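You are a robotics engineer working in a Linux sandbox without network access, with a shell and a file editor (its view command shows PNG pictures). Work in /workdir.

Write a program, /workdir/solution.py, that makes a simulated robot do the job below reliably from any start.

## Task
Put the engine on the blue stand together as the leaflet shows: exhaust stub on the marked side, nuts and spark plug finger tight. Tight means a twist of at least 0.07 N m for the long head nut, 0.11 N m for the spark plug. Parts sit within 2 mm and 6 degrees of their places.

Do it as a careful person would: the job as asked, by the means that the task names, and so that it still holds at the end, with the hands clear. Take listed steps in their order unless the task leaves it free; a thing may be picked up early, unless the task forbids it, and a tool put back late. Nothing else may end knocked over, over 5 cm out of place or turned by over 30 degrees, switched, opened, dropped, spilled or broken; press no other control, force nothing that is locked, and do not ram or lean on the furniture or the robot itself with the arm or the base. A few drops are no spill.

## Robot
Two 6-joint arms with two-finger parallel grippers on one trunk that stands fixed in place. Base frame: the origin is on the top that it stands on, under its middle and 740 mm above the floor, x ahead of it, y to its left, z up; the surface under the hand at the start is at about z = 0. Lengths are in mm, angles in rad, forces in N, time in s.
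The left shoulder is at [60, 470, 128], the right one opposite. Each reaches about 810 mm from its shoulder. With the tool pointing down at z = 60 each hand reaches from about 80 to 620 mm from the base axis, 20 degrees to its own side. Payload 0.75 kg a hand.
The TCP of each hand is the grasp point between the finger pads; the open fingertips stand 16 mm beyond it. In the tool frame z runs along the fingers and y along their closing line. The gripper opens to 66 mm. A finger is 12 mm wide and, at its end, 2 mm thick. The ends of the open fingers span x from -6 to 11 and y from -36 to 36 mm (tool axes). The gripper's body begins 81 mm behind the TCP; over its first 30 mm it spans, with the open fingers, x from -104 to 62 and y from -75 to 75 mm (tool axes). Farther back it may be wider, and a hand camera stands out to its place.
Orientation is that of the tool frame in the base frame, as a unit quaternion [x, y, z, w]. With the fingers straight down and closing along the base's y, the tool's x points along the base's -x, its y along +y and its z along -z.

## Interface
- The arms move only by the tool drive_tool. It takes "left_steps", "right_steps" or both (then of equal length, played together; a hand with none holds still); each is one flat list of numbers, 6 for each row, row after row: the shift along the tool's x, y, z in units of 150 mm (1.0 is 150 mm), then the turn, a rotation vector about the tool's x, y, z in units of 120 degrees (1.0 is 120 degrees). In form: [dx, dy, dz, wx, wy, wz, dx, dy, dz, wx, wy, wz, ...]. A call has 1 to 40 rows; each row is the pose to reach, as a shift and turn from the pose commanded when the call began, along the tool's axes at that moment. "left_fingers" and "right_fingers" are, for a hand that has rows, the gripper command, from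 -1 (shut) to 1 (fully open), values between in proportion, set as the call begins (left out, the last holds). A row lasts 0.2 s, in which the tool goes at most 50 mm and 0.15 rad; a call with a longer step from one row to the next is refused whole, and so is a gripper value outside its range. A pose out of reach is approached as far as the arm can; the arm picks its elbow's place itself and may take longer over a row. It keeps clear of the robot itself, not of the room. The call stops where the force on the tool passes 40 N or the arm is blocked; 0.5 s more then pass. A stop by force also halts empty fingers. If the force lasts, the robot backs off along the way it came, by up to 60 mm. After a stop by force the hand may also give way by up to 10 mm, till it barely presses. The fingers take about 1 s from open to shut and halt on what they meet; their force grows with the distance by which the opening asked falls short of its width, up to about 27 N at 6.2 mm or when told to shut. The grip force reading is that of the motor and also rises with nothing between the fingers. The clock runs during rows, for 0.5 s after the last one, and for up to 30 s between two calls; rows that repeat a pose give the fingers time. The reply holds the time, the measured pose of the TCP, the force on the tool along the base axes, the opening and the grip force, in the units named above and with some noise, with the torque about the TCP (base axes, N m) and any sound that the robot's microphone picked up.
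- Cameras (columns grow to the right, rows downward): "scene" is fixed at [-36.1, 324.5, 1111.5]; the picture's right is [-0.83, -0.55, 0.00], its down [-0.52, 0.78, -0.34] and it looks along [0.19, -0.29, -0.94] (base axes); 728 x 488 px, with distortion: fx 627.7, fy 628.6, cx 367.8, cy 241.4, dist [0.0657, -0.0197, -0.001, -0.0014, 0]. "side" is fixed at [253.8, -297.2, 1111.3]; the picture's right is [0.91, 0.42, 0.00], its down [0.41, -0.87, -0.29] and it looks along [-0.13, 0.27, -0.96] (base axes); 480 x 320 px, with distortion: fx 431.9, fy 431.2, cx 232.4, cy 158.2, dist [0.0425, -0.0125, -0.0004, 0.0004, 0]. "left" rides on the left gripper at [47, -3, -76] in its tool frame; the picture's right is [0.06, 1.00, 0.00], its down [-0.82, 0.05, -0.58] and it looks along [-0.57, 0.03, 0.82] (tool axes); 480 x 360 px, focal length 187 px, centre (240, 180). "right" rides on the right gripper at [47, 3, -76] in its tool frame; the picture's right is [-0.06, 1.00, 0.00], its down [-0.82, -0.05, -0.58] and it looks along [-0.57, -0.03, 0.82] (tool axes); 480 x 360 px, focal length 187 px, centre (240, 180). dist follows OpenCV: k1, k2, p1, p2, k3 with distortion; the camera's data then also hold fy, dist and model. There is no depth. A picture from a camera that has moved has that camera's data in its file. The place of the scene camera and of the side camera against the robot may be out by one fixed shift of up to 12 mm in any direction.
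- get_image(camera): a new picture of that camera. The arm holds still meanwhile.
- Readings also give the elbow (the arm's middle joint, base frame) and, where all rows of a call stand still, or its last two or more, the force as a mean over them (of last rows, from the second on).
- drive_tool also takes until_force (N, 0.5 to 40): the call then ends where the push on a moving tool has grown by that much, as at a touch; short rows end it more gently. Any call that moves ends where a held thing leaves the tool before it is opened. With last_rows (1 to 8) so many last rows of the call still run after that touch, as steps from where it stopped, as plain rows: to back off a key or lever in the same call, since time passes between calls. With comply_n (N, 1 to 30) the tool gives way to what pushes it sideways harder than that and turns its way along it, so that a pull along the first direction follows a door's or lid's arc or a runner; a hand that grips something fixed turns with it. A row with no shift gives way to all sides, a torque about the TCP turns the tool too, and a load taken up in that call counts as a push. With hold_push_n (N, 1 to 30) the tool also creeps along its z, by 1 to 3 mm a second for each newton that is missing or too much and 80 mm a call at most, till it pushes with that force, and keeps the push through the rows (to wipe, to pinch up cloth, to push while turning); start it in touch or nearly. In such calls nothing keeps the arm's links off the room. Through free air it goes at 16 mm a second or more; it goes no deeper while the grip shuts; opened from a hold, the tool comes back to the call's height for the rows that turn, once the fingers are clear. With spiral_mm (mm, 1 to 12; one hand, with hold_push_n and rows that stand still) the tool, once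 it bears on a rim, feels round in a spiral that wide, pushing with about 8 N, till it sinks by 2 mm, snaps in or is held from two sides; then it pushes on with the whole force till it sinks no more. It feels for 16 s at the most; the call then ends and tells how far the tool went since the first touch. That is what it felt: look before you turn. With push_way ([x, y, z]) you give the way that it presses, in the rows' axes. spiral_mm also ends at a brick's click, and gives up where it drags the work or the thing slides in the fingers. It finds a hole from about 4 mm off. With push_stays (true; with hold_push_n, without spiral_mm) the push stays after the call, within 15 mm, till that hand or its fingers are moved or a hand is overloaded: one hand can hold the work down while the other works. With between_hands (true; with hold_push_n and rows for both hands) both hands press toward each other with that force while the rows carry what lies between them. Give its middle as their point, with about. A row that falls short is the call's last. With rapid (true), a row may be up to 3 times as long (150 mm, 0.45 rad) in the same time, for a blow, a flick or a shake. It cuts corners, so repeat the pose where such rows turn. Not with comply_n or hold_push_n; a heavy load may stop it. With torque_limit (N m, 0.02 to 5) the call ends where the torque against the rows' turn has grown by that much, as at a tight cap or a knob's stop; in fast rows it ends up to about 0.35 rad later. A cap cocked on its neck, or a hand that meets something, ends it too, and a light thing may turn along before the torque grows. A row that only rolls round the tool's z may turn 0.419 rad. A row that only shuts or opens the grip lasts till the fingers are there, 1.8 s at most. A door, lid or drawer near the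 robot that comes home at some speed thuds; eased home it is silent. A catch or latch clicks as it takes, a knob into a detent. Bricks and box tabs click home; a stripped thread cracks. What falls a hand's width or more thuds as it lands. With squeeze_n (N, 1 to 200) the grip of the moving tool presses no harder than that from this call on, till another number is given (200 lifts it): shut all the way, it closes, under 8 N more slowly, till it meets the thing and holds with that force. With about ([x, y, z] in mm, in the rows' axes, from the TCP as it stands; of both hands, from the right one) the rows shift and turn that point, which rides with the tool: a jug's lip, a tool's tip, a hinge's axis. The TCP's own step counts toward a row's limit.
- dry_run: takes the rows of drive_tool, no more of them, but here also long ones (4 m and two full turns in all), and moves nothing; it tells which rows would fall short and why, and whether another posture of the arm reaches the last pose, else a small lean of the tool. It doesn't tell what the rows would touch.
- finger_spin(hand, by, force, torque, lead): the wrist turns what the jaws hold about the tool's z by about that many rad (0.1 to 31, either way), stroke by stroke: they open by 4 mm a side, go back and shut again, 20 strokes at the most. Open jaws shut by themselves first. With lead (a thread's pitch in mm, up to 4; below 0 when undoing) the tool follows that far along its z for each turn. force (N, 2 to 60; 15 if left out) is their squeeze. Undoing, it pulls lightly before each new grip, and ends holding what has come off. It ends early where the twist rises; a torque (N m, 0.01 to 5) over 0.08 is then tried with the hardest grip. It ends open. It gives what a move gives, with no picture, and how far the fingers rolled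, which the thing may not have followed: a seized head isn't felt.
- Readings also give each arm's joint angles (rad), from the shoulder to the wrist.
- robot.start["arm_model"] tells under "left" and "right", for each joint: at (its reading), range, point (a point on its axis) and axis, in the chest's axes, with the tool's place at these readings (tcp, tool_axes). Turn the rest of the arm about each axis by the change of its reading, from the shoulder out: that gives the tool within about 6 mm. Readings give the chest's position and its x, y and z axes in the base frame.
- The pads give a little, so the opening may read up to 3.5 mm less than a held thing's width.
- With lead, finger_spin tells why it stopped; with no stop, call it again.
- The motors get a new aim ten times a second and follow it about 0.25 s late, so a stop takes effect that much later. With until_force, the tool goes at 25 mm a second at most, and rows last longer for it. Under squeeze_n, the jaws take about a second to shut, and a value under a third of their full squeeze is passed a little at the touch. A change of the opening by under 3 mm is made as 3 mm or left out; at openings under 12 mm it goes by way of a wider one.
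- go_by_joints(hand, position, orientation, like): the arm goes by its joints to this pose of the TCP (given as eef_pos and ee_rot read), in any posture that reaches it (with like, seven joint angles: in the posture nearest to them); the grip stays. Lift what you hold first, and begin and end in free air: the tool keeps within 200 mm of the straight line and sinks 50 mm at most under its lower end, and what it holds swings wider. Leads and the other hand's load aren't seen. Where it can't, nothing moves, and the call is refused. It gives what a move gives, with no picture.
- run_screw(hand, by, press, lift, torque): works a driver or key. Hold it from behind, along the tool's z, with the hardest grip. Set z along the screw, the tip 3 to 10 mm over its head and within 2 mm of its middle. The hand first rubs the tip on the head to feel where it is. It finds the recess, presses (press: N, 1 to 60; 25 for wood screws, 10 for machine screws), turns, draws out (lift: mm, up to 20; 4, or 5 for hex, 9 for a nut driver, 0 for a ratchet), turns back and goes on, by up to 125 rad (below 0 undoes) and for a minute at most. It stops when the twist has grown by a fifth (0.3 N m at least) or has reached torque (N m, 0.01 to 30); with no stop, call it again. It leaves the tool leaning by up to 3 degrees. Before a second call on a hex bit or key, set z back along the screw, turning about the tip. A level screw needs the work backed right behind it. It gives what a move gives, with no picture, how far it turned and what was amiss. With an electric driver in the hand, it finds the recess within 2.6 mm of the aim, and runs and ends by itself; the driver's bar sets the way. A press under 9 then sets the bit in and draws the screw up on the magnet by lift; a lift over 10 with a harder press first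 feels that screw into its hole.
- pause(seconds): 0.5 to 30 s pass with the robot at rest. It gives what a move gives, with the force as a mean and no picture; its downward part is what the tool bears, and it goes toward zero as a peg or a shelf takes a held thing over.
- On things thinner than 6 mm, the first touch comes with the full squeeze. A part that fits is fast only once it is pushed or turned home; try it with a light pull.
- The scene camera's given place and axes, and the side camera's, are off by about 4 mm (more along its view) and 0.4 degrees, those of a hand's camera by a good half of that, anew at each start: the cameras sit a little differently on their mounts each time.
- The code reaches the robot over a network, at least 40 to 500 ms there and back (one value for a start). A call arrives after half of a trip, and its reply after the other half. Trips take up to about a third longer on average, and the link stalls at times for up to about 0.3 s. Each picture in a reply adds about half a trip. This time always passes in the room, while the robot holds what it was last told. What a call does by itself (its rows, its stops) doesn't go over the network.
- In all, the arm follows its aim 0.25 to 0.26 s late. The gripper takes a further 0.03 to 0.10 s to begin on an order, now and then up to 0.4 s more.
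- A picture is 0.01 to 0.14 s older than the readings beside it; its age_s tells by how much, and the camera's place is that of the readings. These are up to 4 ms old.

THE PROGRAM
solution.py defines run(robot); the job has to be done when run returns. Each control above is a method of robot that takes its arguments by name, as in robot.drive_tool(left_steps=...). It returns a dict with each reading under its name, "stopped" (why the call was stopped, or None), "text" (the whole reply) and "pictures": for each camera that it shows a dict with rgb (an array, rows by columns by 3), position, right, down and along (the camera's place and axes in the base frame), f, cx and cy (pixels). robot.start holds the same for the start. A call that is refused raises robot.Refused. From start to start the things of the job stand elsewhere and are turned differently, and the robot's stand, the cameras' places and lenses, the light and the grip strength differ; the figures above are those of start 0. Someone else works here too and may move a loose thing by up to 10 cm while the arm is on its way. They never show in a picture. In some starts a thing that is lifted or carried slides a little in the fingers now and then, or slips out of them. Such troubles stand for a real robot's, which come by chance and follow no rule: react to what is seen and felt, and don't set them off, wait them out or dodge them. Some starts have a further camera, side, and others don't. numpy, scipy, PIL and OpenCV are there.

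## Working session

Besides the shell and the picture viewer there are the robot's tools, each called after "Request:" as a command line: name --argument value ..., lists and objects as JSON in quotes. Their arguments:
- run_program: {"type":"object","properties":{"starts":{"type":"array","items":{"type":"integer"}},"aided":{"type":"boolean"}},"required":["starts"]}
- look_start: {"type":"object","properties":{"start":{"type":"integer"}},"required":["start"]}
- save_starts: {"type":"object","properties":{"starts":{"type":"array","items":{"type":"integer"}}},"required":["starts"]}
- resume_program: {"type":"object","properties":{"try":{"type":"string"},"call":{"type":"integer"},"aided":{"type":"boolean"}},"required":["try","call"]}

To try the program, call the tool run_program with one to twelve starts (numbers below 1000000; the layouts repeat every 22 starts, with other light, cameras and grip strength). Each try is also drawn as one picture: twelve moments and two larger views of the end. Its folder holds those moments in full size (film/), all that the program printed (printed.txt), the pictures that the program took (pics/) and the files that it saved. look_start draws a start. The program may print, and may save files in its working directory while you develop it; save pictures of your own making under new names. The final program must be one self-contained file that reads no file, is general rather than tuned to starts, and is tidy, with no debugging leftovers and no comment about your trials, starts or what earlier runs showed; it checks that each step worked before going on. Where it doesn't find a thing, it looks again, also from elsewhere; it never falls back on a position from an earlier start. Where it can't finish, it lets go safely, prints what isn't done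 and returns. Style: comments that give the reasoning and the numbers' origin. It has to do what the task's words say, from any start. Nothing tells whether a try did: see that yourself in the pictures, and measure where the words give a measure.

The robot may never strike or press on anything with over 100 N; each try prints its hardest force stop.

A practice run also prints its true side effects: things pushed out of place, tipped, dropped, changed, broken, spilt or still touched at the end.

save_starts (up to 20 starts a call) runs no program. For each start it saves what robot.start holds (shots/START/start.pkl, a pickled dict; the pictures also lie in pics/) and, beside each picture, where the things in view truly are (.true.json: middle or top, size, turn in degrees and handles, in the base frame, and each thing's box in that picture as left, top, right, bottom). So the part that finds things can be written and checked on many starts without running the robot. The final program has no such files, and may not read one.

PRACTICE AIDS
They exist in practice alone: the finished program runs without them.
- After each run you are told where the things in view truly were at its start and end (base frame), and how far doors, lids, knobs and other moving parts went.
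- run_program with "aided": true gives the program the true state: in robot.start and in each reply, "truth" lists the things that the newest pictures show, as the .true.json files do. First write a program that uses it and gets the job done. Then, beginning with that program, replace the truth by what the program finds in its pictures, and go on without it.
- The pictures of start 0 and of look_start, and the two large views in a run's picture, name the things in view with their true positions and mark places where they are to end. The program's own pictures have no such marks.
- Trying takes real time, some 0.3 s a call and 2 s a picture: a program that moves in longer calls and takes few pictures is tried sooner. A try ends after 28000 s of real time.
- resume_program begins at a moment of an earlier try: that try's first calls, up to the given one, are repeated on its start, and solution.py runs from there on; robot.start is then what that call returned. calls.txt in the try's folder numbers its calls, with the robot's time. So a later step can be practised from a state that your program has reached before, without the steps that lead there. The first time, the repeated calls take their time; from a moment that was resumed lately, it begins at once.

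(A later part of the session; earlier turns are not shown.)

```bash
cd /workdir; cat src/50_world.py src/60_hand.py
```

```text
# ------------------------------------------------------------------ what is where

# The hand cameras in the tool frame: the mean of their given places over many pictures.
MOUNTS = {'left': twist([47.2, -2.8, -75.85, -.4896, -.4626, 1.4591]),
          'right': twist([47.2, 2.8, -75.85, -.4684, -.4975, 1.5748])}
# How far the joints stray from reading + offset (degrees): what a fit of many hand pictures leaves over.
PLAY = np.array([.06, .08, .08, .15, .15, .15])


def kind(name):
    return name.rstrip(' 0123456789')


class World:
    """One Kalman filter over all that is uncertain, fed with pictures.

    The readings miss the hand by several degrees, but by nearly constant
    offsets of the joints. So the filter holds these offsets, a small play that
    changes as the arm moves, the cameras' mounts, and the pose of each thing
    on what carries it: the bench, another thing or a hand.
    """

    def __init__(self, arms):
        self.arms = arms
        self.parent, self.value, self.slot = {}, {}, {}
        self.cov = np.zeros((0, 0))
        self.last_q = {side: arm.q for side, arm in arms.items()}
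        for side in arms:
            self.put(side + ' offset', None, np.zeros(6), [.6, .6, .6, 2.6, 2.6, 2.6])
            self.put(side + ' play', None, np.zeros(6), PLAY)
            self.put(side + ' camera', side, MOUNTS[side], spread((1.2, 1.2, 4), .25))

    def put(self, name, parent, value, sigma):
        """Start an estimate anew."""
        if name not in self.slot:
            self.slot[name] = slice(len(self.cov), len(self.cov) + 6)
            self.cov = np.pad(self.cov, (0, 6))
        self.parent[name], self.value[name] = parent, value
        self.cov[self.slot[name]] = self.cov[:, self.slot[name]] = 0
        self.loosen(name, sigma)

    def loosen(self, name, sigma):
        self.cov[self.slot[name], self.slot[name]] += np.diag(np.square(sigma))

    def hand_over(self, name, parent, sigma):
        self.put(name, parent, inv(self.where(parent)) @ self.where(name), sigma)

    def forget(self, name):
        self.parent[name] = None

    def follow(self):
        """The play is renewed within about 15 degrees of a joint's travel."""
        for side, arm in self.arms.items():
            keep, s = math.exp(-.02 - abs(arm.q - self.last_q[side]).max() / 15), self.slot[side + ' play']
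            self.value[side + ' play'] = self.value[side + ' play'] * keep
            self.cov[s] *= keep
            self.cov[:, s] *= keep
            self.loosen(side + ' play', PLAY * math.sqrt(1 - keep ** 2))
            self.last_q[side] = arm.q

    def error(self, side):
        return self.value[side + ' offset'] + self.value[side + ' play']

    def where(self, name):
        if name == 'bench':
            return np.eye(4)
        if name in SIDES:
            return links(name, self.arms[name].q + self.error(name))[1]
        return self.where(self.parent[name]) @ self.value[name]

    def reading_for(self, side, T):
        """What the joints read when the tool truly is at T."""
        return joints(side, T) - self.error(side)

    def chain(self, name):
        if name in SIDES:
            return [name + ' offset', name + ' play']
        return [] if name == 'bench' else [name] + self.chain(self.parent[name])

    def known(self, name):
        return name == 'bench' or name in SIDES or bool(name) and self.known(self.parent.get(name))

    def things(self):
        return [name for name in self.parent if kind(name) in SHAPES and self.known(name)]

    def carried_by(self, name):
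        return [n for n, parent in self.parent.items() if parent == name and kind(n) in SHAPES]

    def shape(self, name, others=()):
        """The shape of a thing or gripper in its own frame, joined with some that it carries."""
        own = gripper_shape(self.arms[name].width) if name in SIDES else SHAPES[kind(name)]
        whole = Shape().join(own)
        for other in others:
            whole.join(SHAPES[kind(other)], self.value[other])
        return whole

    def covers(self, camera, skip):
        """The solids that may hide something, in the camera's frame."""
        back = inv(self.where(camera))
        solids = robot_shape().placed(back)
        for name in set(self.things() + list(SIDES)) - set(skip):
            solids += self.shape(name).placed(back @ self.where(name))
        return solids

    def nudge(self, name, step):
        old = self.value[name]
        self.value[name] = old + step if old.ndim == 1 else old @ twist(step)
        return old

    def expect(self, camera, name):
        """A thing's pose in a camera, and its derivative by the filter's state."""
        T = inv(self.where(camera)) @ self.where(name)
        H = np.zeros((6, len(self.cov)))
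        for key in set(self.chain(camera)) ^ set(self.chain(name)):
            for k, step in enumerate(np.eye(6) * 1e-5):
                old = self.nudge(key, step)
                H[:, self.slot[key].start + k] = untwist(inv(T) @ inv(self.where(camera)) @ self.where(name)) / 1e-5
                self.value[key] = old
        return T, H

    def see(self, view, camera, name, others=(), least=.4):
        """Look for a thing (as one with others) where it should be, and take in what shows.

        Gives the share of its edges that were found; under least, nothing is taken in.
        """
        shape, covers = self.shape(name, others), self.covers(camera, [name, *others])
        prior, H = self.expect(camera, name)
        # The last term stands for the errors of the shape itself, which more pictures don't remove.
        cov = H @ self.cov @ H.T + np.diag(spread(.1, .1) ** 2)
        T, share, info = view.find(shape, prior, cov, covers)
        if share >= least:
            gain = self.cov @ H.T @ np.linalg.inv(cov)
            step = gain @ untwist(inv(prior) @ T)
            for key, s in self.slot.items():
                self.nudge(key, step[s])
            self.cov -= gain @ (cov - np.linalg.inv(info)) @ gain.T
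            self.cov = (self.cov + self.cov.T) / 2
        return share


# The bench stands in a corner of the room, and the robot may stand at its very end: keep 10 mm off the
# nearest that the walls can then be.
RIGHT_WALL, BACK_WALL = -590., 570.


class Room:
    """The room for one arm to move in, as the world is believed to be now."""

    def __init__(self, world, side, width, skip=(), laden=True):
        self.world, self.side = world, side
        self.hand = camera_shape().join(gripper_shape(width))
        held = world.carried_by(side)
        for name in held if laden else ():
            self.hand.join(SHAPES[kind(name)], world.value[name])
        self.hand_solids = stacked(self.hand.solids)
        scene = Shape().join(robot_shape())
        for name in set(world.things() + list(SIDES)) - {side, *held, *skip}:
            scene.join(world.shape(name), world.where(name))
        self.solids, self.skin = stacked(scene.solids), scene.skin

    def around(self, T):
        """Clearance of the gripper, and what it holds, at the true tool pose T."""
        middle = apply(T, (0, 0, -80))
        solids = self.solids[(self.solids @ np.r_[middle, 1]).max(1) < 200]
        near = self.skin[np.linalg.norm(self.skin - middle, axis=1) < 200]
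        own = apply(T, self.hand.skin)
        walls = min(own[:, 2].min(), own[:, 1].min() - RIGHT_WALL, BACK_WALL - own[:, 0].max())
        return min(walls, distance(own, solids), distance(apply(inv(T), near), self.hand_solids))

    def at(self, q):
        """Clearance of the hand, the forearm (30 mm from its axis) and the upper arm's knee (25 mm) at joint readings q."""
        q = q + self.world.error(self.side)
        elbow, tool = links(self.side, q)
        forearm = apply(elbow, np.linspace((0, 0, 0), (FOREARM, 0, 0), 10))
        knee = apply(elbow @ turn('y', 90 - q[2]), (-60, 0, 0))
        return min(self.around(tool), distance(forearm, self.solids) - 30, knee[1] - 25 - RIGHT_WALL)

    def route(self, a, b, margin=22.):
        """Rows from a to b that keep the margin (near the ends, what can be had there), or None.

        Straight lines in joint angles never pass a limit. Detours lift the arm at shoulder or elbow.
        """
        ends = [(links(self.side, q)[1], self.at(q)) for q in (a, b)]

        def clear(path):
            for q in paced(self.side, path, 14, 5):
                T = links(self.side, q)[1]
                if self.at(q) < min([margin] + [.6 * room - .5 + .1 * gap(T, end)[0] for end, room in ends]):
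                    return False
            return True

        def lifted(q, mm):
            up = joints(self.side, shift(0, 0, mm) @ links(self.side, q)[1])
            return np.clip(up if slack(up) > 0 else q - np.array([0, mm / 8, 0, 0, 0, 0]), LOWEST, HIGHEST)

        chance = np.random.default_rng(0)
        paths = [[a, b]] + [[a, lifted(a, i), lifted(b, j), b] for i in (0, 40, 100, 180, 280) for j in (0, 40, 100, 180, 280)]
        for _ in range(150):
            up, down = lifted(a, chance.uniform(0, 150)), lifted(b, chance.uniform(0, 150))
            between = (up + down) / 2 + chance.normal((-10, -10, -10, 0, 0, 0), (15, 15, 15, 15, 15, 40))
            paths.append([a, up, np.clip(between, LOWEST, HIGHEST), down, b])
        paths.sort(key=lambda path: np.abs(np.diff(path, axis=0) * (2, 2, 2, 1, 1, 1)).max(1).sum())
        return next((paced(self.side, path) for path in paths if clear(path)), None)


# ------------------------------------------------------------------ a hand and its camera

class Trouble(Exception):
    """Something went wrong that a new attempt may mend."""


class Lost(Trouble):
    """A thing isn't where it was believed to be."""

    def __init__(self, name):
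        super().__init__(f'the {kind(name)} is not where it was')
        self.name = name


class Hand:
    """Moves one arm by true poses, as the world's filter knows them."""

    def __init__(self, world, side):
        self.world, self.side, self.arm = world, side, world.arms[side]
        self.camera, self.home = side + ' camera', self.arm.q
        self.view = View(self.arm.robot.start['pictures'][side])
        world.see(self.view, self.camera, side)

    def tool(self):
        return self.world.where(self.side)

    def reading(self, T):
        return self.world.reading_for(self.side, T)

    def room(self, width=None, **options):
        return Room(self.world, self.side, self.arm.width if width is None else width, **options)

    def snap(self):
        self.world.follow()
        self.view = View(self.arm.robot.get_image(camera=self.side)['pictures'][self.side])
        self.world.see(self.view, self.camera, self.side, least=.6)

    def see(self, name, others=(), **options):
        return self.world.see(self.view, self.camera, name, others, **options)

    def look(self, *names):
        """Take a picture and find these things in it, in turn; gives their shares."""
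        self.snap()
        return [self.see(name) for name in names]

    def travel(self, q, **options):
        rows = self.room(**options).route(self.arm.q, q)
        if rows is None:
            raise Trouble(f'no free way for the {self.side} arm')
        if not self.arm.drive(rows):
            raise Trouble(f'the {self.side} arm was stopped: {self.arm.stopped}')

    def go(self, T, **options):
        self.travel(self.reading(T), **options)

    def follow(self, poses, **options):
        rows = np.array([self.reading(T) for T in poses])
        return self.arm.drive(np.clip(rows, LOWEST - .5, HIGHEST + .5), **options)

    def slide(self, T, pace=10., **options):
        """Along a straight line, pace mm a row."""
        start = self.tool()
        step = untwist(inv(start) @ T)
        n = math.ceil(max(np.divide(gap(start, T), (pace, 4.))) + 1e-6)
        return self.follow([start @ twist(step * k / n) for k in range(1, n + 1)], **options)

    def sink(self, T, heights, **options):
        """Straight down the line over T; the first row puts the tool on that line."""
        return self.follow([shift(0, 0, h) @ T for h in heights], **options)

    def lift(self, mm, **options):
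        return self.slide(shift(0, 0, mm) @ self.tool(), **options)

    def back_off(self):
        """Rise until the hand is 25 mm clear of everything, or as far as the arm reaches."""
        room = self.room()
        for mm in range(0, 130, 10):
            q = self.reading(shift(0, 0, mm) @ self.tool())
            if room.at(q) > 25 or slack(self.reading(shift(0, 0, mm + 10) @ self.tool())) < 0:
                break
        if mm:
            self.lift(mm, free=False)

    def away(self):
        return abs(self.arm.q - self.home).max() > 5

    def go_home(self):
        if self.away():
            self.travel(self.home)

    def shows(self, T, name, place, covers):
        """How much of a thing at place the camera would see from the tool pose T (0 to 1)."""
        seen = inv(T @ self.world.value[self.camera]) @ place
        shape = SHAPES[kind(name)]
        return self.view.sight(shape, seen, covers)[4].sum() / shape.edges[:, 8].sum()

    def viewpoints(self, point, far, tilts=(-45, -30, -15, 0, 15)):
        """Joint readings, nearest first, that put a point into the picture's free upper half, far mm off."""
        room, found = self.room(), []
        ahead = apply(self.world.value[self.camera], np.array([0, -.45, .89]) * far)
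        for yaw, tilt in itertools.product(range(0, 360, 20), tilts):
            q = self.reading(upright(*point, yaw) @ turn('y', tilt) @ DOWN @ shift(*-ahead))
            if slack(q) > 2 and room.at(q) > (far - 100) / 3:
                found.append(q)
        return sorted(found, key=lambda q: abs(q - self.arm.q).max())

    def best_views(self, name):
        """Joint readings from which the most of a thing shows, each well apart from the better ones."""
        world, place, picked = self.world, self.world.where(name), []
        mount, solids = world.value[self.camera], world.covers('bench', [name, self.side])
        fingers = gripper_shape(self.arm.width).placed(inv(mount))

        def shown(q):
            T = links(self.side, q + world.error(self.side))[1]
            return self.shows(T, name, place, fingers + [planes @ T @ mount for planes in solids]) - abs(q - self.arm.q).max() / 2000

        for q in sorted(self.viewpoints(place[:3, 3], 190), key=shown, reverse=True):
            if all(abs(q - other).max() > 30 for other in picked):
                picked.append(q)
        return picked
```

```bash
cd /workdir; cat src/70_grips.py src/75_scout.py
```

```text
# ------------------------------------------------------------------ grips

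@dataclasses.dataclass
class Grip:
    """How a part is pinched. The tool may tilt about the closing line without spoiling the pinch."""
    spot: tuple                    # the middle of the pinch, in the part's frame turned by one of the yaws
    width: float
    yaws: range                    # of the closing line, from the part's y
    period: int                    # the part fits its place again after this turn
    spare: float = 10.             # the fingers open this much wider
    pad: tuple = (4.2, 0, 12)      # the point of the pads that meets the spot: 4 mm in from the tips
    tilts: range = range(-45, 41, 5)
    fuss: float = 1 / 60           # the merit that each degree of tilt costs
    press: float = 11.             # how far the soft arm may be sent past a touch: about 1 N for each mm

    def holds(self):
        """The tool's possible poses in the part's frame."""
        for yaw, flip, tilt in itertools.product(self.yaws, (0, 180) if self.spot[1] else (0,), self.tilts):
            yield turn('z', yaw) @ shift(*self.spot) @ turn('z', flip) @ turn('y', tilt) @ DOWN @ shift(*np.negative(self.pad))


# Gaskets, cylinder and head are about as wide as the open jaws or wider, so one finger goes into their
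# middle hole. A fingertip just fits the head's plug hole, if it stands nearly upright.
GRIPS = {
    'dowel': [Grip((0, 0, 9), 9.4, range(0, 360, 15), 15)],
    'base gasket': [Grip((0, 28.05, .5), 7.9, range(90, 360, 180), 90, press=6)],
    'cylinder': [Grip((0, 33, 70), 26, range(0, 360, 180), 360, spare=12)],
    'head gasket': [Grip((0, 26.25, .5), 11.5, range(90, 360, 180), 90, press=6)],
    'head': [Grip((0, (side + 4.4) / 2, 21), side - 4.4, range(yaw, 360, 180), 180, spare=7,
                  tilts=range(-25, 11, 5), fuss=1 / 10, press=8) for side, yaw in ((35, 90), (46, 0))],
    'washer': [Grip((0, 0, 1), 14.1, range(0, 360, 15), 15)],
    'nut': [Grip((0, 0, 12), 11, range(30, 360, 60), 15)],
    # On the plug, the jaws shut narrowest along the line of its visible corners.
    'plug': [Grip((0, 0, 27), 20.8, range(0, 360, 60), 15, tilts=range(-55, 46, 5))],
}


@dataclasses.dataclass(eq=False)
class Seat:
    """Where a kind of part belongs on some base; the heights count from that place."""
    kind: str
    base: str
    place: np.ndarray
    hover: float    # where it can be carried in
    entry: float    # where it first meets the base
    loose: float    # where it stays when let go: a threaded part stands on its first thread


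def seat_at(part, x, y, z, meets=STUD_TOP, yaw=0, loose=0.):
    return Seat(part, 'crankcase', upright(x, y, z, yaw), max(STUD_TOP, meets) + 18 - z, meets - z, loose)


GASKET = 1.25
CYLINDER_TOP = GASKET - SPIGOT + CYLINDER_HEIGHT
HEAD_TOP = CYLINDER_TOP + GASKET + HEAD_HEIGHT
# The leaflet's steps 2 to 9. Turned by -90 degrees, the cylinder has its stub over the mark,
# and the head's fins run as in the view from above. STUDS goes crosswise.
STEPS = [[seat_at('dowel', x, y, -6.5) for x, y in DOWEL_STUDS],
         [seat_at('base gasket', 0, 0, 0)],
         [seat_at('cylinder', 0, 0, GASKET - SPIGOT, STUD_TOP - SPIGOT, -90)],
         [seat_at('head gasket', 0, 0, CYLINDER_TOP)],
         [seat_at('head', 0, 0, CYLINDER_TOP + GASKET, yaw=-90)],
         [seat_at('washer', x, y, HEAD_TOP) for x, y in STUDS],
         [seat_at('nut', x, y, HEAD_TOP + 2, loose=5.5) for x, y in STUDS],
         [seat_at('plug', 0, 0, HEAD_TOP - 12, HEAD_TOP - 1.5, loose=6.2)]]


@dataclasses.dataclass
class Plan:
    name: str
    hand: Hand
    grip: Grip
    hold: np.ndarray    # the tool in the part's frame
    seat: Seat
    place: np.ndarray   # the part in the frame of the seat's base
    drop: float         # the height at which it has to be let go
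    merit: float


class Planner:
    """Weighs the ways in which one hand can bring a part to a seat with one grip."""

    def __init__(self, hand, name, seat, grip):
        self.hand, self.name, self.seat, self.grip = hand, name, seat, grip
        self.engine = hand.world.where('crankcase')
        self.room = hand.room(grip.width + grip.spare, skip=[name, *SIDES], laden=False)
        self.fingers = gripper_shape(grip.width).placed(inv(hand.world.value[hand.camera]))
        self.weighed = {}

    def ease(self, T, heights):
        """At most 1: the least of the joints' slack and the clearance along a rise, each by its due."""
        qs = [self.hand.reading(shift(0, 0, h) @ T) for h in heights]
        worst = min(1., min(map(slack, qs)) / 3)
        return worst if worst < 0 else min(worst, min(map(self.room.at, qs)) / 3 - .3)

    def placing(self, T):
        """Merit and drop, if the tool were at T with the part seated."""
        seat, drop = self.seat, self.seat.entry - 4
        merit = self.ease(T, (seat.hover, seat.entry, drop))
        if merit <= 0:
            return -math.inf, 0
        while drop > seat.loose and self.ease(T, [max(seat.loose, drop - 2)]) > .25:
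            drop = max(seat.loose, drop - 2)
        over = shift(0, 0, seat.entry) @ T
        # A nearly stretched arm holds its height poorly.
        bent = min(1.5, (self.hand.reading(over)[2] - 22) / 25)
        return merit + bent + self.hand.shows(over, 'crankcase', self.engine, self.fingers) - drop / 50, drop

    def onward(self, hold, merit=0.):
        """The plans for a part that is held so."""
        for spin in range(0, 360, self.grip.period):
            place = self.seat.place @ turn('z', spin)
            T = self.engine @ place @ hold
            key = T.round(1).tobytes()
            if key not in self.weighed:
                self.weighed[key] = self.placing(T)
            more, drop = self.weighed[key]
            if more > -math.inf:
                yield Plan(self.name, self.hand, self.grip, hold, self.seat, place, drop, merit + more)

    def plans(self):
        part = self.hand.world.where(self.name)
        for hold in self.grip.holds():
            taking = self.ease(part @ hold, (0, 15, 45, 80))
            if taking > 0:
                yield from self.onward(hold, taking - lean(part @ hold @ DOWN) * self.grip.fuss)


# ------------------------------------------------------------------ finding things

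BENCH = ((-50, 560), (-560, 560))
# For each thing that stands on the bench: the level of its origin, the turns to try (the others
# follow if these fail, or are ruled out by symmetry), and the share of its edges that has to be
# found, which lies over what other things and shadows reach.
STANDING = {'crankcase': (DECK, (-45, 45), .5), 'board': (0, (-180, 180), .5), 'rest': (0, (-180, 0), .6),
            'cylinder': (0, (-180, 0), .6), 'head': (0, (-180, 0), .48), 'leaflet': (0, (-135, -45), .6)}


class Scout:
    """Finds the things on the bench, and finds them again when they have been moved."""

    def __init__(self, robot, world, hands):
        self.robot, self.world, self.hands = robot, world, hands
        self.fixed = [name for name in robot.start['pictures'] if name not in SIDES]
        self.shares = {}
        for base, load in (('board', ON_BOARD), ('rest', ON_REST)):
            for k, (part, T) in enumerate(load):
                world.put(f'{part} {k}' if base == 'board' else part, base, T, spread((.5, .5, .2), (.3, .3, 2)))

    def load(self, name):
        return [] if name == 'crankcase' else self.world.carried_by(name)

    def spot(self, name, camera, view, area, yaws):
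        """Sweep one picture for a thing, and enter it in the world if it is there."""
        world, (z, _, sure) = self.world, STANDING[name]
        finds = view.sweep(world.where(camera), world.shape(name, self.load(name)), z, yaws, area, world.covers(camera, [name]))
        for share, T in finds:
            print('   spot', name, camera, round(share, 2), T[:3, 3].round(), round(heading(T)))
            if share < sure:
                break
            if all(lo < v < hi for v, (lo, hi) in zip(T[:2, 3], area)):
                world.put(name, 'bench', upright(*T[:2, 3], z, heading(T)), spread((15, 15, .5), (.2, .2, 3)))
                if name == 'rest' and self.green('base gasket', camera, view) < self.green('head gasket', camera, view):
                    world.nudge(name, spread(0, (0, 0, 180)))
                self.shares = {key: old for key, old in self.shares.items() if key[1] != name}
                return True
        return False

    def green(self, gasket, camera, view):
        """The rest looks the same both ways round, but the base gasket is green and the other copper."""
        band = [(a * x, b * y, .5) for x, y in ((28, 13), (13, 28)) for a in (1, -1) for b in (1, -1)]
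        rgb = view.sample(view.project(apply(inv(self.world.where(camera)) @ self.world.where(gasket), band))[None])[0]
        return np.median(rgb[:, 1] - rgb[:, 0])

    def compare(self, views):
        """Fit all things in the fixed cameras' views; what shows far worse than before has been moved."""
        for (camera, view), name in itertools.product(views, STANDING):
            if self.world.known(name) and self.world.parent[name] == 'bench':
                share = self.world.see(view, camera, name, self.load(name), least=.5)
                before = self.shares.setdefault((camera, name), share)
                if before > .55 and share < .6 * before and name != 'crankcase':
                    raise Lost(name)

    def overview(self):
        for hand in self.hands.values():
            hand.go_home()
        return [(name + ' camera', View(self.robot.get_image(camera=name)['pictures'][name])) for name in self.fixed]

    def tour(self, area):
        """Views of a hand camera from high over the area, its middle first."""
        middle = np.mean(area, 1)
        spots = [middle + np.multiply(way, np.ptp(area, axis=1)) / 3 for way in ((0, 0), (0, 1), (0, -1), (1, 0), (-1, 0))]
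        for x, y in spots:
            hand = self.hands['left' if y > 0 else 'right']
            self.hands['right' if y > 0 else 'left'].go_home()
            # With the fingertips at 280 mm the hand passes over all things, even unknown ones.
            high = [q for q in hand.viewpoints((x, y, 0), 430) if links(hand.side, q)[1][2, 3] > 296]
            if high:
                hand.travel(high[0])
                hand.snap()
                yield hand.camera, hand.view

    def search(self, name, area=BENCH):
        """Look anew, with the fixed cameras and then from the hands."""
        self.world.forget(name)
        views = self.overview()
        for camera, view in itertools.chain(views, self.tour(area)):
            if self.spot(name, camera, view, area, STANDING[name][1] if name in ('rest', 'cylinder', 'head') else (-180, 180)):
                return self.compare(views)
        raise Lost(name)

    def survey(self):
        pictures = self.robot.start['pictures']
        views = [(name + ' camera', View(pictures[name])) for name in self.fixed]
        for camera, view in views:
            self.world.put(camera, 'bench', view.place, spread(8, .4))
        near = [(hand.camera, hand.view) for hand in self.hands.values()]
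        for name, (_, yaws, _) in STANDING.items():
            # From afar, the leaflet's four plain edges are easily taken for the room's.
            any(self.spot(name, camera, view, BENCH, yaws) for camera, view in (near + views if name == 'leaflet' else views + near))
        self.compare(views)

    def calibrate(self, hand):
        """Look at the crankcase from several sides, each time from nearer, to learn the joints' offsets."""
        used, shares = [hand.home], []
        for far in (260, 200, 170, 220, 190):
            spots = hand.viewpoints(apply(self.world.where('crankcase'), (0, 0, 50)), far)
            if spots:
                used.append(max(spots, key=lambda q: min(50, min(abs(q - u)[3:].max() for u in used)) - .1 * abs(q - hand.arm.q).max()))
                hand.travel(used[-1])
                shares += hand.look('crankcase')
            if sum(share > .5 for share in shares) == 3:
                return
        raise Lost('crankcase')
```

```bash
cd /workdir; cat src/80_fit.py
```

```text
# ------------------------------------------------------------------ putting a part on

def landmarks(world):
    return ['crankcase'] + [name for name in ('cylinder', 'head') if world.parent.get(name) == 'crankcase']


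class Fitting:
    """Brings one part from where it waits to its seat."""

    def __init__(self, plan):
        self.plan, self.name, self.grip, self.part = plan, plan.name, plan.grip, plan.seat.kind
        self.hand, self.arm, self.world = plan.hand, plan.hand.arm, plan.hand.world
        # The pins of the board stand about 5 mm into the parts.
        self.origin = Seat(self.part, self.world.parent[self.name], self.world.value[self.name], 30, 5, 0)
        self.loose = self.name if self.origin.base == 'bench' else self.origin.base
        self.pinch, self.unseen = self.grip.width, 0

    def grasp(self):
        return self.world.where(self.name) @ self.plan.hold

    def spy(self, mm):
        """Find the waiting part, and first what it lies on, which may have been nudged by mm."""
        world, hand, load = self.world, self.hand, self.world.carried_by(self.loose)
        world.loosen(self.loose, spread((mm, mm, 0), (0, 0, mm)))
        hand.snap()
        if hand.see(self.loose, load) < .4:
            world.loosen(self.loose, spread((6, 6, 0), (0, 0, 5)))
            if hand.see(self.loose, load, least=.45) < .45:
                raise Lost(self.loose)
        if self.name != self.loose:
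            # A small part is too few pixels to be called missing here; the fingers will tell.
            hand.see(self.name)

    def take(self):
        world, hand, grip = self.world, self.hand, self.grip
        self.arm.fingers(grip.width + grip.spare)
        # At 80 mm the fingers pass over whatever may have been pushed here since the last look.
        hand.go(shift(0, 0, 80) @ self.grasp())
        self.spy(1.5)
        hand.slide(shift(0, 0, 20) @ self.grasp())
        self.spy(.3)
        for _ in range(5):
            # The last 7 mm go along the fingers; by then all joints move the way that they end.
            goal = self.grasp()
            path = [shift(0, 0, h) @ goal @ shift(0, 0, -7) for h in (8, 5, 2)] + [goal @ shift(0, 0, -d) for d in (7, 5, 3, 1.5, 0)]
            hand.follow(path, **({'until_force': 8, 'free': False} if self.name == 'head' else {}))
            self.spy(1.5)
            miss = apply(inv(self.grasp()) @ hand.tool(), grip.pad) - grip.pad
            print('take miss', miss)
            if (abs(miss) < (2.2, 2.5, 1.8)).all():
                break
            hand.slide(hand.tool() @ shift(0, 0, -7), free=False)
            hand.lift(12)
            self.spy(1)
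        else:
            raise Trouble(f'the fingers did not get round the {self.part}')
        self.arm.fingers(0)
        self.pinch = self.arm.width
        if not self.held():
            raise Lost(self.name)
        # The pads give, so the opening reads up to 3.5 mm less than the part's width.
        if not -3.5 < self.pinch - grip.width < 3:
            raise Trouble(f'the fingers shut to {self.pinch} mm, which is not the {self.part}')
        world.follow()
        world.hand_over(self.name, hand.side, spread(1.2, 2))
        hand.look(self.name)

    def held(self):
        return self.arm.width > self.grip.width / 3

    def frame(self):
        return self.world.where(self.plan.seat.base) @ self.plan.place

    def offset(self):
        """The part's pose in the frame of its place."""
        return inv(self.frame()) @ self.world.where(self.name)

    def height(self):
        return self.offset()[2, 3]

    def goal(self, height=0.):
        """The tool's pose that holds the part so far over its seat."""
        return self.frame() @ shift(0, 0, height) @ inv(self.world.value[self.name])

    def look(self):
        """See the seat's base, then the part; gives the part's share."""
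        base = self.plan.seat.base
        self.hand.look(*(landmarks(self.world) if base == 'crankcase' else ()))
        if base not in ('crankcase', 'bench'):
            self.hand.see(base, [name for name in self.world.carried_by(base) if name != self.name])
        return self.hand.see(self.name)

    def watch(self, mm=.3, degrees=1.5):
        """Follow the held part, which may have moved so much in the fingers, or slid much farther."""
        if not self.held():
            raise Lost(self.name)
        self.world.loosen(self.name, spread(mm, degrees))
        if (share := self.look()) < .45:
            self.world.loosen(self.name, spread((3, 3, 4), 8))
            share = max(share, self.hand.see(self.name))
        # In one pose it may just be lit badly.
        self.unseen = self.unseen + 1 if share < .4 else 0
        if self.unseen > 3:
            raise Trouble(f'the {self.part} does not show between the fingers')

    def replan(self):
        """After a slide in the fingers, the planned pose of the tool may be out of reach or collide."""
        hold = inv(self.world.value[self.name])
        if max(np.divide(gap(hold @ shift(*self.grip.pad), self.plan.hold @ shift(*self.grip.pad)), (3.5, 6))) < 1:
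            return False
        plans = Planner(self.hand, self.name, self.plan.seat, self.grip).onward(hold)
        plan = max(plans, key=lambda plan: plan.merit, default=None)
        print('replan', untwist(inv(self.plan.hold) @ hold) / spread(1, 1), plan and plan.drop)
        if plan is None:
            raise Trouble(f'the {self.part} has slid too far in the fingers')
        self.plan = plan
        return True

    def carry(self):
        self.hand.lift(40)
        self.watch(.4, 2)
        if self.origin.base == 'bench' and abs(self.arm.width - self.pinch) > 1.5:
            raise Trouble(f'the {self.part} is slipping')
        self.replan()
        for _ in range(3):
            self.hand.go(self.goal(self.plan.seat.hover))
            self.watch(1, 3)
            if not self.replan():
                break

    def wiggle(self, height, radius):
        """Go round twice while pressing on, which frees the joints and lets the chamfers guide the part."""
        ring = [shift(radius * math.cos(a), radius * math.sin(a)) for a in np.arange(16) * math.pi / 4]
        self.hand.follow([way @ self.goal(height) for way in ring + [np.eye(4)]], free=False)
        self.watch(.5, 3)
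        print('wiggle', self.offset()[:3, 3], lean(self.offset()), self.arm.force)

    def set_on(self):
        """Bring the part down through the seat's entry."""
        hand, entry, press = self.hand, self.plan.seat.entry, self.grip.press
        # The studs' chamfers are 2 mm long.
        inside = entry - np.clip(entry - self.plan.drop - 1.5, 2.3, 3.2)
        for _ in range(5):
            hand.slide(self.goal(entry + 12), free=False)
            hand.sink(self.goal(entry), (10, 7, 4.5))
            self.watch()
            print('over', self.offset()[:3, 3] - (0, 0, entry), lean(self.offset()))
            hand.sink(self.goal(entry), (3.5, 2.5, 1.6, .9, .2, -.5, -1.2, -2, -3, -4.5, -6), free=False)
            self.watch(.5, 3)
            print('after', self.offset()[:3, 3] - (0, 0, entry), lean(self.offset()), self.arm.force)
            for depth, radius in ((3 + press / 2, 1.2), (press, 2.2)):
                if self.height() > inside:
                    self.wiggle(entry - depth, radius)
            if self.height() <= inside:
                return
        raise Trouble(f'the {self.part} did not go on')

    def lower(self):
        """Down the studs, 30 mm between looks; what sticks on the way is wiggled."""
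        drop, stalls = self.plan.drop, 0
        while (height := self.height()) > drop + 1.5 and stalls < 3:
            aim = max(drop, height - 30)
            self.hand.sink(self.goal(), np.linspace(height, aim, 2 + int((height - aim) / 5))[1:], free=False, until_force=14)
            self.watch()
            print('lower', aim, self.offset()[:3, 3], lean(self.offset()), self.arm.force)
            if self.height() > height - 1.5:
                # A light part that sits on its stud finds the rest of the way best by itself.
                if self.origin.base != 'bench' or self.height() < drop + 3:
                    return
                stalls += 1
                self.wiggle(self.height() - self.grip.press, .8 * stalls)

    def let_go(self):
        """Open and rise clear; gives how well the part showed in its place meanwhile."""
        world, hand, seat = self.world, self.hand, self.plan.seat
        rise = hand.tool()[2, 3] + seat.hover - self.height()
        self.arm.fingers(self.grip.width + self.grip.spare)
        world.put(self.name, seat.base, shift(0, 0, seat.loose) @ self.plan.place, spread((.5, .5, 1.5), (1, 1, 4 if seat.loose else 1)))
        share = self.look()
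        print('let go', self.offset()[:3, 3], lean(self.offset()))
        hand.slide(hand.tool() @ shift(0, 0, -7), free=False)
        hand.lift(max(10, rise - hand.tool()[2, 3]))
        return max(share, self.look())

    def check(self, share):
        """See that the part lies in its place, if need be from where it shows best."""
        world, hand = self.world, self.hand
        if share < .5:
            for q in hand.best_views(self.name)[:2]:
                hand.travel(q)
                if (share := self.look()) > .45:
                    break
        if share < .35:
            world.loosen(self.name, spread((1, 1, 6), (6, 6, 2)))
            share = hand.see(self.name)
        print('clear', self.offset()[:3, 3], lean(self.offset()), share)
        if share < .35 or math.dist(self.offset()[:3, 3], (0, 0, self.plan.seat.loose)) > 2.5:
            raise Lost(self.name)

    def put_back(self):
        """Set the part down where it was taken from."""
        if math.hypot(*self.offset()[:2, 3]) < 10:
            self.hand.lift(max(1, self.plan.seat.hover - self.height()), free=False)
        self.plan = dataclasses.replace(self.plan, seat=self.origin, place=self.origin.place, drop=0)
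        self.hand.go(self.goal(self.origin.hover))
        try:
            self.set_on()
        finally:
            self.let_go()
            self.world.loosen(self.name, spread((2, 2, 0), (0, 0, 3)))

    def run(self):
        self.take()
        try:
            self.carry()
            self.set_on()
            self.lower()
        except Trouble:
            if not self.held():
                raise Lost(self.name) from None
            self.put_back()
            raise
        self.check(self.let_go())
```

```bash
cd /workdir; cat src/85_screw.py src/90_job.py dev/hooks.py dev/full.py dev/build.py dev/show.py dev/pic.py
```

```text
# ------------------------------------------------------------------ screwing

@dataclasses.dataclass
class Thread:
    spot: float       # the height on the part that the fingertips come down to
    opening: float    # leaves 3.5 mm a side round the hexagon's corners
    pitch: float
    tight: float      # N m, from the task
    square: float     # the heading, from the tool's, at which the jaws shut narrowest on it


THREADS = {'nut': Thread(5, 20, 1., .07, 30), 'plug': Thread(23.5, 31, 1.25, .11, 0)}


class Screwing:
    """Turns a nut or the plug, which stands on its thread, by strokes of the last joint."""

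    def __init__(self, world, hands, name, seat):
        self.world, self.name, self.seat, self.thread = world, name, seat, THREADS[seat.kind]
        stances = [stance for hand in hands for stance in self.stances(hand)]
        if not stances:
            raise Trouble(f'no hand can turn the {seat.kind}')
        _, self.hand, self.slant, self.first, self.last = max(stances, key=lambda stance: stance[0])
        self.arm = self.hand.arm

    def height(self):
        return (inv(self.world.where('crankcase') @ self.seat.place) @ self.world.where(self.name))[2, 3]

    def reading(self, hand, slant, rolled, rise=0., pad=0.):
        """Joint readings with the fingertips beside the part, pad mm off the tool's axis along its x."""
        spot = shift(*apply(self.world.where(self.name), (0, 0, self.thread.spot + rise))) @ slant @ DOWN
        sign = SIDES[hand.side]
        spot = spot @ turn('z', rolled - sign * hand.reading(spot @ shift(0, 0, -16))[5])
        return np.r_[hand.reading(spot @ shift(-pad, 0, -16))[:5], sign * rolled]

    def stances(self, hand):
        """Merit, hand, slant of the tool and range of the roll, for the least slants that are in reach.

        Near the robot the shoulder can't swing in far enough, so the tool has to lean.
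        """
        room, found = hand.room(self.thread.opening, skip=[self.name, *SIDES]), []
        rolls = np.arange(-170, 171, 10)
        for degrees, way in [(0, 0), *itertools.product(range(2, 25, 2), range(0, 360, 45))]:
            slant = turn('z', way) @ turn('y', degrees) @ turn('z', -way)
            ends = [self.reading(hand, slant, 0, rise) for rise in (-self.height(), 25)]
            if min(map(slack, ends)) < .7 or ends[1][2] < 32:
                continue
            free = [min(room.at(np.r_[q[:5], SIDES[hand.side] * r]) - due for q, due in zip(ends, (0, 8))) > 0 for r in rolls]
            spans = [[r for r, _ in span] for clear, span in itertools.groupby(zip(rolls, free), lambda f: f[1]) if clear]
            span = max(spans, key=len, default=[0])
            if span[-1] - span[0] >= 110:
                merit = (span[-1] - span[0]) / 100 - degrees / 6 + min(2., (ends[0][2] - 25) / 15) + hand.away() / 2
                found.append((merit, hand, slant, span[0], span[-1]))
            if len(found) > 12:
                break
        return found

    def rolled(self):
        return SIDES[self.hand.side] * self.arm.q[5]

    def askew(self):
        """The roll that would lay the pads on two flats."""
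        return wrap(self.thread.square - heading(inv(self.hand.tool() @ DOWN) @ self.world.where(self.name)), 60)

    def start(self):
        """The earliest roll at which the pads lie on two flats."""
        return self.first + (self.rolled() + self.askew() - self.first) % 60

    def look(self, degrees=5.):
        self.world.loosen(self.name, spread((.1, .1, .3), (.4, .4, degrees)))
        if self.hand.look(*landmarks(self.world), self.name)[-1] < .48:
            self.world.loosen(self.name, spread((.5, .5, 2), (2, 2, 20)))
            if self.hand.see(self.name) < .4:
                raise Lost(self.name)

    def come(self, rise, pad=0.):
        q = self.reading(self.hand, self.slant, self.rolled() + self.askew(), rise, pad)
        self.arm.drive(paced(self.hand.side, [self.arm.q, q], 4, 4))

    def centre(self, pad=0.):
        """Turning on the spot keeps the hand's place only roughly, and the part sinks as it turns."""
        for _ in range(3):
            miss = apply(inv(self.hand.tool()) @ self.world.where(self.name), (0, 0, self.thread.spot)) - (pad, 0, 16)
            print('   centre', miss, 'askew %.1f height %.2f' % (self.askew(), self.height()))
            if (abs(miss) < (2, 2, 2)).all() and abs(self.askew()) < 6:
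                return
            self.come(0, pad)
            self.look(0)

    def stroke(self):
        """One stroke; gives whether the twist ended it."""
        self.arm.fingers(0, relax=True)
        # The stop comes a quarter of a second late, so go slowly where the seat may be near.
        pace = 23 if self.height() > 1.5 else 10
        got = self.arm.roll(self.last - self.rolled(), pace, torque_limit=self.thread.tight + .04)
        stopped = bool(self.arm.stopped) or -self.arm.twist > self.thread.tight + .07
        print('   stroke %.0f twist %.2f width %.1f' % (got, self.arm.twist, self.arm.width), stopped)
        self.arm.fingers(self.thread.opening)
        self.world.nudge(self.name, spread((0, 0, -got / 360 * self.thread.pitch), (0, 0, -got)))
        return stopped

    def tighten(self):
        """Turn on in small steps, measuring the twist; gives it, less the wrist's own friction."""
        # With the hexagon in the middle of the pads, both of them bear on a corner.
        self.centre(pad=3.5)
        self.arm.roll(-8)
        idle = np.mean([self.step(2) for _ in range(4)])
        self.arm.fingers(0, relax=True)
        twists = []
        while len(twists) < 4 or len(twists) < 12 and np.mean(twists[-4:]) < 1.7 * self.thread.tight:
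            twists.append(self.step(2) - idle)
        print('   tighten idle %.3f' % idle, np.array(twists), self.arm.width)
        self.arm.fingers(self.thread.opening)
        self.world.nudge(self.name, spread(0, (0, 0, -len(twists))))
        return np.mean(twists[-4:])

    def step(self, degrees):
        self.arm.roll(degrees)
        return -self.arm.twist

    def run(self):
        self.arm.fingers(self.thread.opening)
        self.hand.travel(self.reading(self.hand, self.slant, self.first + 30, 35))
        self.look(8)
        self.arm.roll(self.start() - self.rolled())
        self.come(22)
        self.look(0)
        self.come(0)
        self.look(0)
        low = jammed = 0
        for _ in range(30):
            self.centre()
            stopped = self.stroke()
            if stopped:
                self.look(20)
            self.arm.roll(self.start() - self.rolled())
            self.look()
            # Weak fingers may slip before the stop's twist is reached; then the part just stays low.
            low += self.height() < .4
            if stopped or low > 2:
                twist = self.tighten()
                self.look(10)
                print('   twist %.3f height %.2f' % (twist, self.height()))
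                jammed += twist > 1.25 * self.thread.tight
                if jammed and self.height() < 2 and twist > 1.25 * self.thread.tight:
                    self.come(35)
                    return
                if jammed > 1 or low > 7:
                    break
        raise Trouble(f'the {self.seat.kind} did not come tight')


# ------------------------------------------------------------------ the job

class Job:
    """Works through the leaflet; after any trouble it takes stock and goes on from there."""

    def __init__(self, robot):
        self.robot = robot
        self.world = World({side: Arm(robot, side) for side in SIDES})
        self.hands = {side: Hand(self.world, side) for side in SIDES}
        self.scout = Scout(robot, self.world, self.hands)
        self.calibrated, self.fitted, self.tight = set(), {}, set()

    def use(self, hand):
        """Clear the other arm away; with both at home, check that nothing has been moved."""
        if any(other.away() for other in self.hands.values() if other is not hand):
            self.scout.compare(self.scout.overview())

    def calibrate(self, hand):
        self.use(hand)
        self.scout.calibrate(hand)
        self.calibrated.add(hand.side)

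    def fit(self, seat):
        world = self.world
        waiting = [name for name in world.things() if kind(name) == seat.kind and world.parent[name] != 'crankcase']
        plans = (plan for hand in self.hands.values() for name in waiting for grip in GRIPS[seat.kind]
                 for plan in Planner(hand, name, seat, grip).plans())
        plan = max(plans, key=lambda plan: plan.merit, default=None)
        if plan is None:
            raise Trouble(f'no hand reaches both the {seat.kind} and its place')
        print('plan', plan.name, plan.hand.side, 'drop %.1f merit %.2f tilt %.0f' % (plan.drop, plan.merit, math.degrees(math.asin(plan.hold[2, 0]))))
        self.use(plan.hand)
        Fitting(plan).run()
        self.fitted[seat] = plan.name

    def screw(self, seat):
        screwing = Screwing(self.world, self.hands.values(), self.fitted[seat], seat)
        print('stance', screwing.hand.side, round(lean(screwing.slant)), screwing.first, screwing.last)
        self.use(screwing.hand)
        screwing.run()
        self.tight.add(seat)

    def tasks(self):
        """What is still to do, in order: words, action, and what it acts on."""
        for name in STANDING:
            if not self.world.known(name):
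                yield f'find the {name}', self.scout.search, name
        for side, hand in self.hands.items():
            if side not in self.calibrated:
                yield f'look at the engine with the {side} hand', self.calibrate, hand
        for step in STEPS:
            yield from ((f'put on a {seat.kind}', self.fit, seat) for seat in step if seat not in self.fitted)
            yield from ((f'tighten a {seat.kind}', self.screw, seat) for seat in step if seat.kind in THREADS and seat not in self.tight)

    def take_stock(self, trouble):
        if isinstance(trouble, Lost):
            self.world.forget(trouble.name)
            self.fitted = {seat: name for seat, name in self.fitted.items() if name != trouble.name}
        for hand in self.hands.values():
            if hand.away():
                hand.arm.fingers(max(20, hand.arm.width + 8))
                for name in self.world.carried_by(hand.side):
                    self.world.forget(name)
                hand.back_off()

    def work(self):
        failures = collections.Counter()
        while task := next(self.tasks(), None):
            words, action, what = task
            try:
                action(what)
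            except (Trouble, self.robot.Refused) as trouble:
                print(f'Could not {words}: {trouble}.')
                self.take_stock(trouble)
                failures[what] += 1
                if failures[what] > 3:
                    break


def run(robot):
    job = Job(robot)
    job.scout.survey()
    job.work()
    for hand in job.hands.values():
        with contextlib.suppress(Trouble, robot.Refused):
            hand.go_home()
    left = [words for words, _, _ in job.tasks()]
    print('Not done: ' + '; '.join(left) + '.' if left else 'The engine is together.')


# ---- development hooks
import pickle, resource, os, time, traceback, zlib
np.set_printoptions(suppress=True, linewidth=220, precision=2)
T0 = time.time()
CAP = 4200


class Tap:
    def __init__(s, robot, calls=0):
        s._r, s.start, s.Refused, s.calls, s.t, s.log = robot, robot.start, robot.Refused, calls, 0, []

    def __getattr__(s, name):
        f = getattr(s._r, name)
        def g(**kw):
            if time.time() - T0 > CAP:
                raise KeyboardInterrupt
            r = f(**kw)
            s.calls += 1
            s.t = r.get('time_s', s.t)
            s.log.append((s.calls, name, kw, {k: v for k, v in r.items() if k != 'pictures'}))
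            if r.get('stopped') or any(w in r['text'] for w in ('sound', 'reach', 'hear', 'thud', 'click', 'crack')):
                print('   #%d %s:' % (s.calls, name), {k: v for k, v in kw.items() if 'steps' not in k}, r.get('stopped'), '|', ' '.join(l for l in r['text'].split('\n') if not l.startswith(('left_', 'right_', 'chest', 'stopped', 'time_s')) and 'joints allow' not in l)[:400])
            return r
        return g


def state(job_or_world):
    w = getattr(job_or_world, 'world', job_or_world)
    return dict(parent=dict(w.parent), value={k: v.copy() for k, v in w.value.items()}, slot=dict(w.slot), cov=w.cov.copy(), last_q=dict(w.last_q),
                arms={s: {k: (v.copy() if hasattr(v, 'copy') else v) for k, v in vars(a).items() if k not in ('robot', 'reply')} for s, a in w.arms.items()})


def restore(w, st):
    for k in ('parent', 'value', 'slot', 'cov', 'last_q'):
        setattr(w, k, st[k])
    for s, a in w.arms.items():
        vars(a).update(st['arms'][s])


TAP = [None]
LOOKS = []
def flush_looks():
    with open('looks.pkl', 'ab') as f:
        while LOOKS:
            f.write(pickle.dumps(LOOKS.pop(0)))

_see = World.see
def see(self, view, camera, name, others=(), **kw):
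    before = inv(self.where(camera)) @ self.where(name)
    if not LOOKS or getattr(view, 'rec', None) is not LOOKS[-1]:
        flush_looks()
        st = state(self); st['cov'] = st['cov'].astype(np.float32)
        view.call = getattr(view, 'call', TAP[0].calls)
        view.rec = dict(call=view.call, sum=int(view.rgb.sum()), camera=camera, before=st, focal=view.focal, centre=view.centre, dist=view.dist, seen=[])
        LOOKS.append(view.rec)
    share = _see(self, view, camera, name, others, **kw)
    after = inv(self.where(camera)) @ self.where(name)
    view.rec['seen'].append((name, list(others), share))
    view.rec['after'] = {k: v.copy() for k, v in self.value.items()}, dict(self.parent)
    if name not in SIDES or share < .6:
        d = untwist(inv(before) @ after) / spread(1, 1)
        print('   #%d see %s %s%s %.2f moved %s' % (TAP[0].calls, camera[0], name, '+' * bool(others), share, d))
    return share
World.see = see

_drive = Arm.drive
def drive(self, rows, *a, **kw):
    q0 = self.q
    r = _drive(self, rows, *a, **kw)
    A, B, C = (links(self.side, q)[1] for q in (q0, rows[-1], self.q))
    print('   #%d t%.0f %s n%d by %s miss %s dq %s F %s' % (TAP[0].calls, TAP[0].t, self.side[0], len(rows), B[:3, 3] - A[:3, 3], C[:3, 3] - B[:3, 3], self.q - rows[-1], self.force))
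    return r
Arm.drive = drive

_fingers = Arm.fingers
def fingers(self, width, *a, **kw):
    A = links(self.side, self.q)[1]
    r = _fingers(self, width, *a, **kw)
    print('   #%d t%.0f %s fingers %.1f -> %.1f force %.1f moved %s' % (TAP[0].calls, TAP[0].t, self.side[0], width, self.width, self.reply[self.side + '_grasp_force'], links(self.side, self.q)[1][:3, 3] - A[:3, 3]))
    return r
Arm.fingers = fingers


SEATS = [seat for step in STEPS for seat in step]


def mark(job, label):
    print('== mark', label, 'call', TAP[0].calls, 't', TAP[0].t, 'real %.0f cpu %.0f' % (time.time() - T0, time.process_time()), time.strftime('%H:%M:%S'), flush=True)
    own = dict(calibrated=job.calibrated, fitted={SEATS.index(s): n for s, n in job.fitted.items()}, tight=[SEATS.index(s) for s in job.tight], shares=job.scout.shares, fixed=job.scout.fixed)
    st = state(job); st['cov'] = st['cov'].astype(np.float64)
    pickle.dump(dict(state=st, calls=TAP[0].calls, own=own, homes={s: h.home for s, h in job.hands.items()},
                     pictures={s: TAP[0].start['pictures'][s] for s in SIDES}), open('mark_%04d.pkl' % TAP[0].calls, 'wb'))
    pickle.dump(TAP[0].log, open('calls.pkl', 'wb'))


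def resumed(robot, blob):
    import base64
    m = pickle.loads(zlib.decompress(base64.b64decode(blob)))
    TAP[0].calls = m['calls']
    robot.start = dict(m['base'], pictures=m['pictures'])
    job = Job(robot)
    restore(job.world, m['state'])
    own = m['own']
    job.calibrated, job.fitted, job.tight = own['calibrated'], {SEATS[k]: n for k, n in own['fitted'].items()}, {SEATS[k] for k in own['tight']}
    job.scout.shares, job.scout.fixed = own['shares'], own['fixed']
    for s, h in job.hands.items():
        h.home = m['homes'][s]
    return job


def marked(name):
    f = getattr(Job, name)
    def g(self, what):
        mark(self, '%s %s' % (name, '%s %d' % (what.kind, SEATS.index(what)) if isinstance(what, Seat) else getattr(what, 'side', what)))
        return f(self, what)
    setattr(Job, name, g)
for _name in ('fit', 'screw', 'calibrate'):
    marked(_name)


def wrapped(main):
    def run(robot):
        TAP[0] = Tap(robot)
        try:
            main(TAP[0])
        except BaseException:
            print(traceback.format_exc())
        print('calls', TAP[0].calls, 'robot s', TAP[0].t, 'real s %.0f' % (time.time() - T0), 'cpu %.0f' % time.process_time(), 'rss', resource.getrusage(0).ru_maxrss // 1024)
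        flush_looks()
        pickle.dump(TAP[0].log, open('calls.pkl', 'wb'))
    return run
_run = run
_stock = Job.take_stock
def take_stock(self, trouble):
    print('== trouble', repr(trouble), 'call', TAP[0].calls, ''.join(traceback.format_tb(trouble.__traceback__)[-3:]))
    for c in ['scene'] + [s for s, h in self.hands.items() if h.away()]:
        TAP[0].get_image(camera=c)
    return _stock(self, trouble)
Job.take_stock = take_stock
if 'BLOB' in globals():
    _Job = Job
    def main(robot):
        global Job
        job = resumed(robot, BLOB)
        job.scout.survey = lambda: None
        Job = lambda robot: job
        _run(robot)
    run = wrapped(main)
else:
    run = wrapped(_run)
"""build.py [final | exp.py [mark.pkl]]"""
import sys,glob,pickle,zlib,base64
src=''.join(open(f).read() for f in sorted(glob.glob('/workdir/src/*.py')))
if sys.argv[1]!='final':
    src+=open('/workdir/dev/hooks.py').read()
    if len(sys.argv)>2:
        m=pickle.load(open(sys.argv[2],'rb')); b=pickle.load(open('/workdir/shots/0/start.pkl','rb')); b.pop('pictures'); m['base']=b
        src+='\nBLOB=%r\n'%base64.b64encode(zlib.compress(pickle.dumps(m))).decode()
        print('resume at call',m['calls'])
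    src+='\n'+open(sys.argv[1]).read()
open('/workdir/solution.py','w').write(src)
compile(src,'solution.py','exec')
"""show.py run call call ... : overlays of the looks"""
from dbg import *
globals().update(load('1','2','3','4','5'))
def world_of(rec,after=True):
    class R: start=pickle.load(open('/workdir/shots/0/start.pkl','rb'))
    W=World({s:Arm(R,s) for s in SIDES}); st=rec['before']
    for k in('parent','value','slot','last_q'): setattr(W,k,dict(st[k]))
    W.cov=st['cov'].astype(float)
    for s,a in W.arms.items(): vars(a).update(st['arms'][s])
    if after: W.value,W.parent=map(dict,rec['after'])
    return W
def view_of(rec):
    return View(dict(rgb=cv2.imdecode(rec['png'],1) if 'png' in rec else rgb_of(rec),f=rec['focal'][0],fy=rec['focal'][1],cx=rec['centre'][0]+.5,cy=rec['centre'][1]+.5,dist=rec['dist'],position=[0,0,0],right=[1,0,0],down=[0,1,0],along=[0,0,1]))
def rgb_of(rec):
    cam=rec['camera'].split()[0]
    fs=sorted(glob.glob('%s/pics/*_%s.png'%(rec['dir'],cam)),key=lambda f:int(os.path.basename(f).split('_')[0]))
    for f in sorted(fs,key=lambda f:abs(int(os.path.basename(f).split('_')[0])-rec['call'])):
        if f not in SUMS: SUMS[f]=int(cv2.imread(f).sum())
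        if SUMS[f]==rec['sum']: return cv2.imread(f)[:,:,::-1].copy()
    return np.full((360,480,3),100,np.uint8)
SUMS={}
def looks(run):
    d=glob.glob("/workdir/runs/%03d_*%s"%(int(str(run).split("/")[0]),"start"+run.split("/")[1] if "/" in str(run) else ""))[0]; f=open(d+'/looks.pkl','rb'); out=[]
    while True:
        try: r=pickle.load(f)
        except EOFError: return out
        if isinstance(r,list): return r
        r['dir']=d; out.append(r)
if __name__=='__main__':
    L=looks(sys.argv[1]); ims=[]; box=eval(os.environ.get('BOX','(140,40,340,240)')); size=int(os.environ.get('SZ',480)); raw=os.environ.get('RAW')
    for rec in L:
        if len(sys.argv)==2 or str(rec['call']) in sys.argv[2:]:
            W=world_of(rec); v=view_of(rec); c=rec['camera']
            items=[(W.shape(n,o),inv(W.where(c))@W.where(n),W.covers(c,[n]+o)) for n,o,s in rec['seen'] if W.parent.get(n,1)]
            lab='%d '%rec['call']+' '.join('%s %.2f'%(n[:5],s) for n,o,s in rec['seen'][1:])
            if raw!='only': ims.append(overlay(v,items,box=box,size=size,label=lab))
            if raw: ims.append(overlay(v,[],box=box,size=size,label=lab))
    montage(ims,min(len(ims),1920//size))
"""pic.py run/start call[-call]... : raw pictures by call number"""
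from dbg import *
run=sys.argv[1]; d=glob.glob("/workdir/runs/%03d_*%s"%(int(run.split("/")[0]),"start"+run.split("/")[1] if "/" in run else ""))[0]
fs=sorted(glob.glob(d+'/pics/*.png'),key=lambda f:int(os.path.basename(f).split('_')[0]))
calls=[int(l.split()[0]) for l in open(d+'/calls.txt') if 'get_image' in l]
n=min(len(fs),len(calls)); pairs=list(zip(calls[-n:],fs[-n:]))
size=int(os.environ.get('SZ',640)); ims=[]
for a in sys.argv[2:]:
    lo,hi=(map(int,a.split('-')) if '-' in a else (int(a),int(a)))
    for c,f in pairs:
        if lo<=c<=hi:
            im=cv2.imread(f)
            if 'BOX' in os.environ: b=eval(os.environ['BOX']); im=im[b[1]:b[3],b[0]:b[2]]
            im=cv2.resize(im,(size,size*3//4),interpolation=cv2.INTER_CUBIC); cv2.putText(im,'%d %s'%(c,os.path.basename(f)),(4,16),0,.5,(0,255,255),1,cv2.LINE_AA); ims.append(im)
montage(ims,min(len(ims),1920//size))
```

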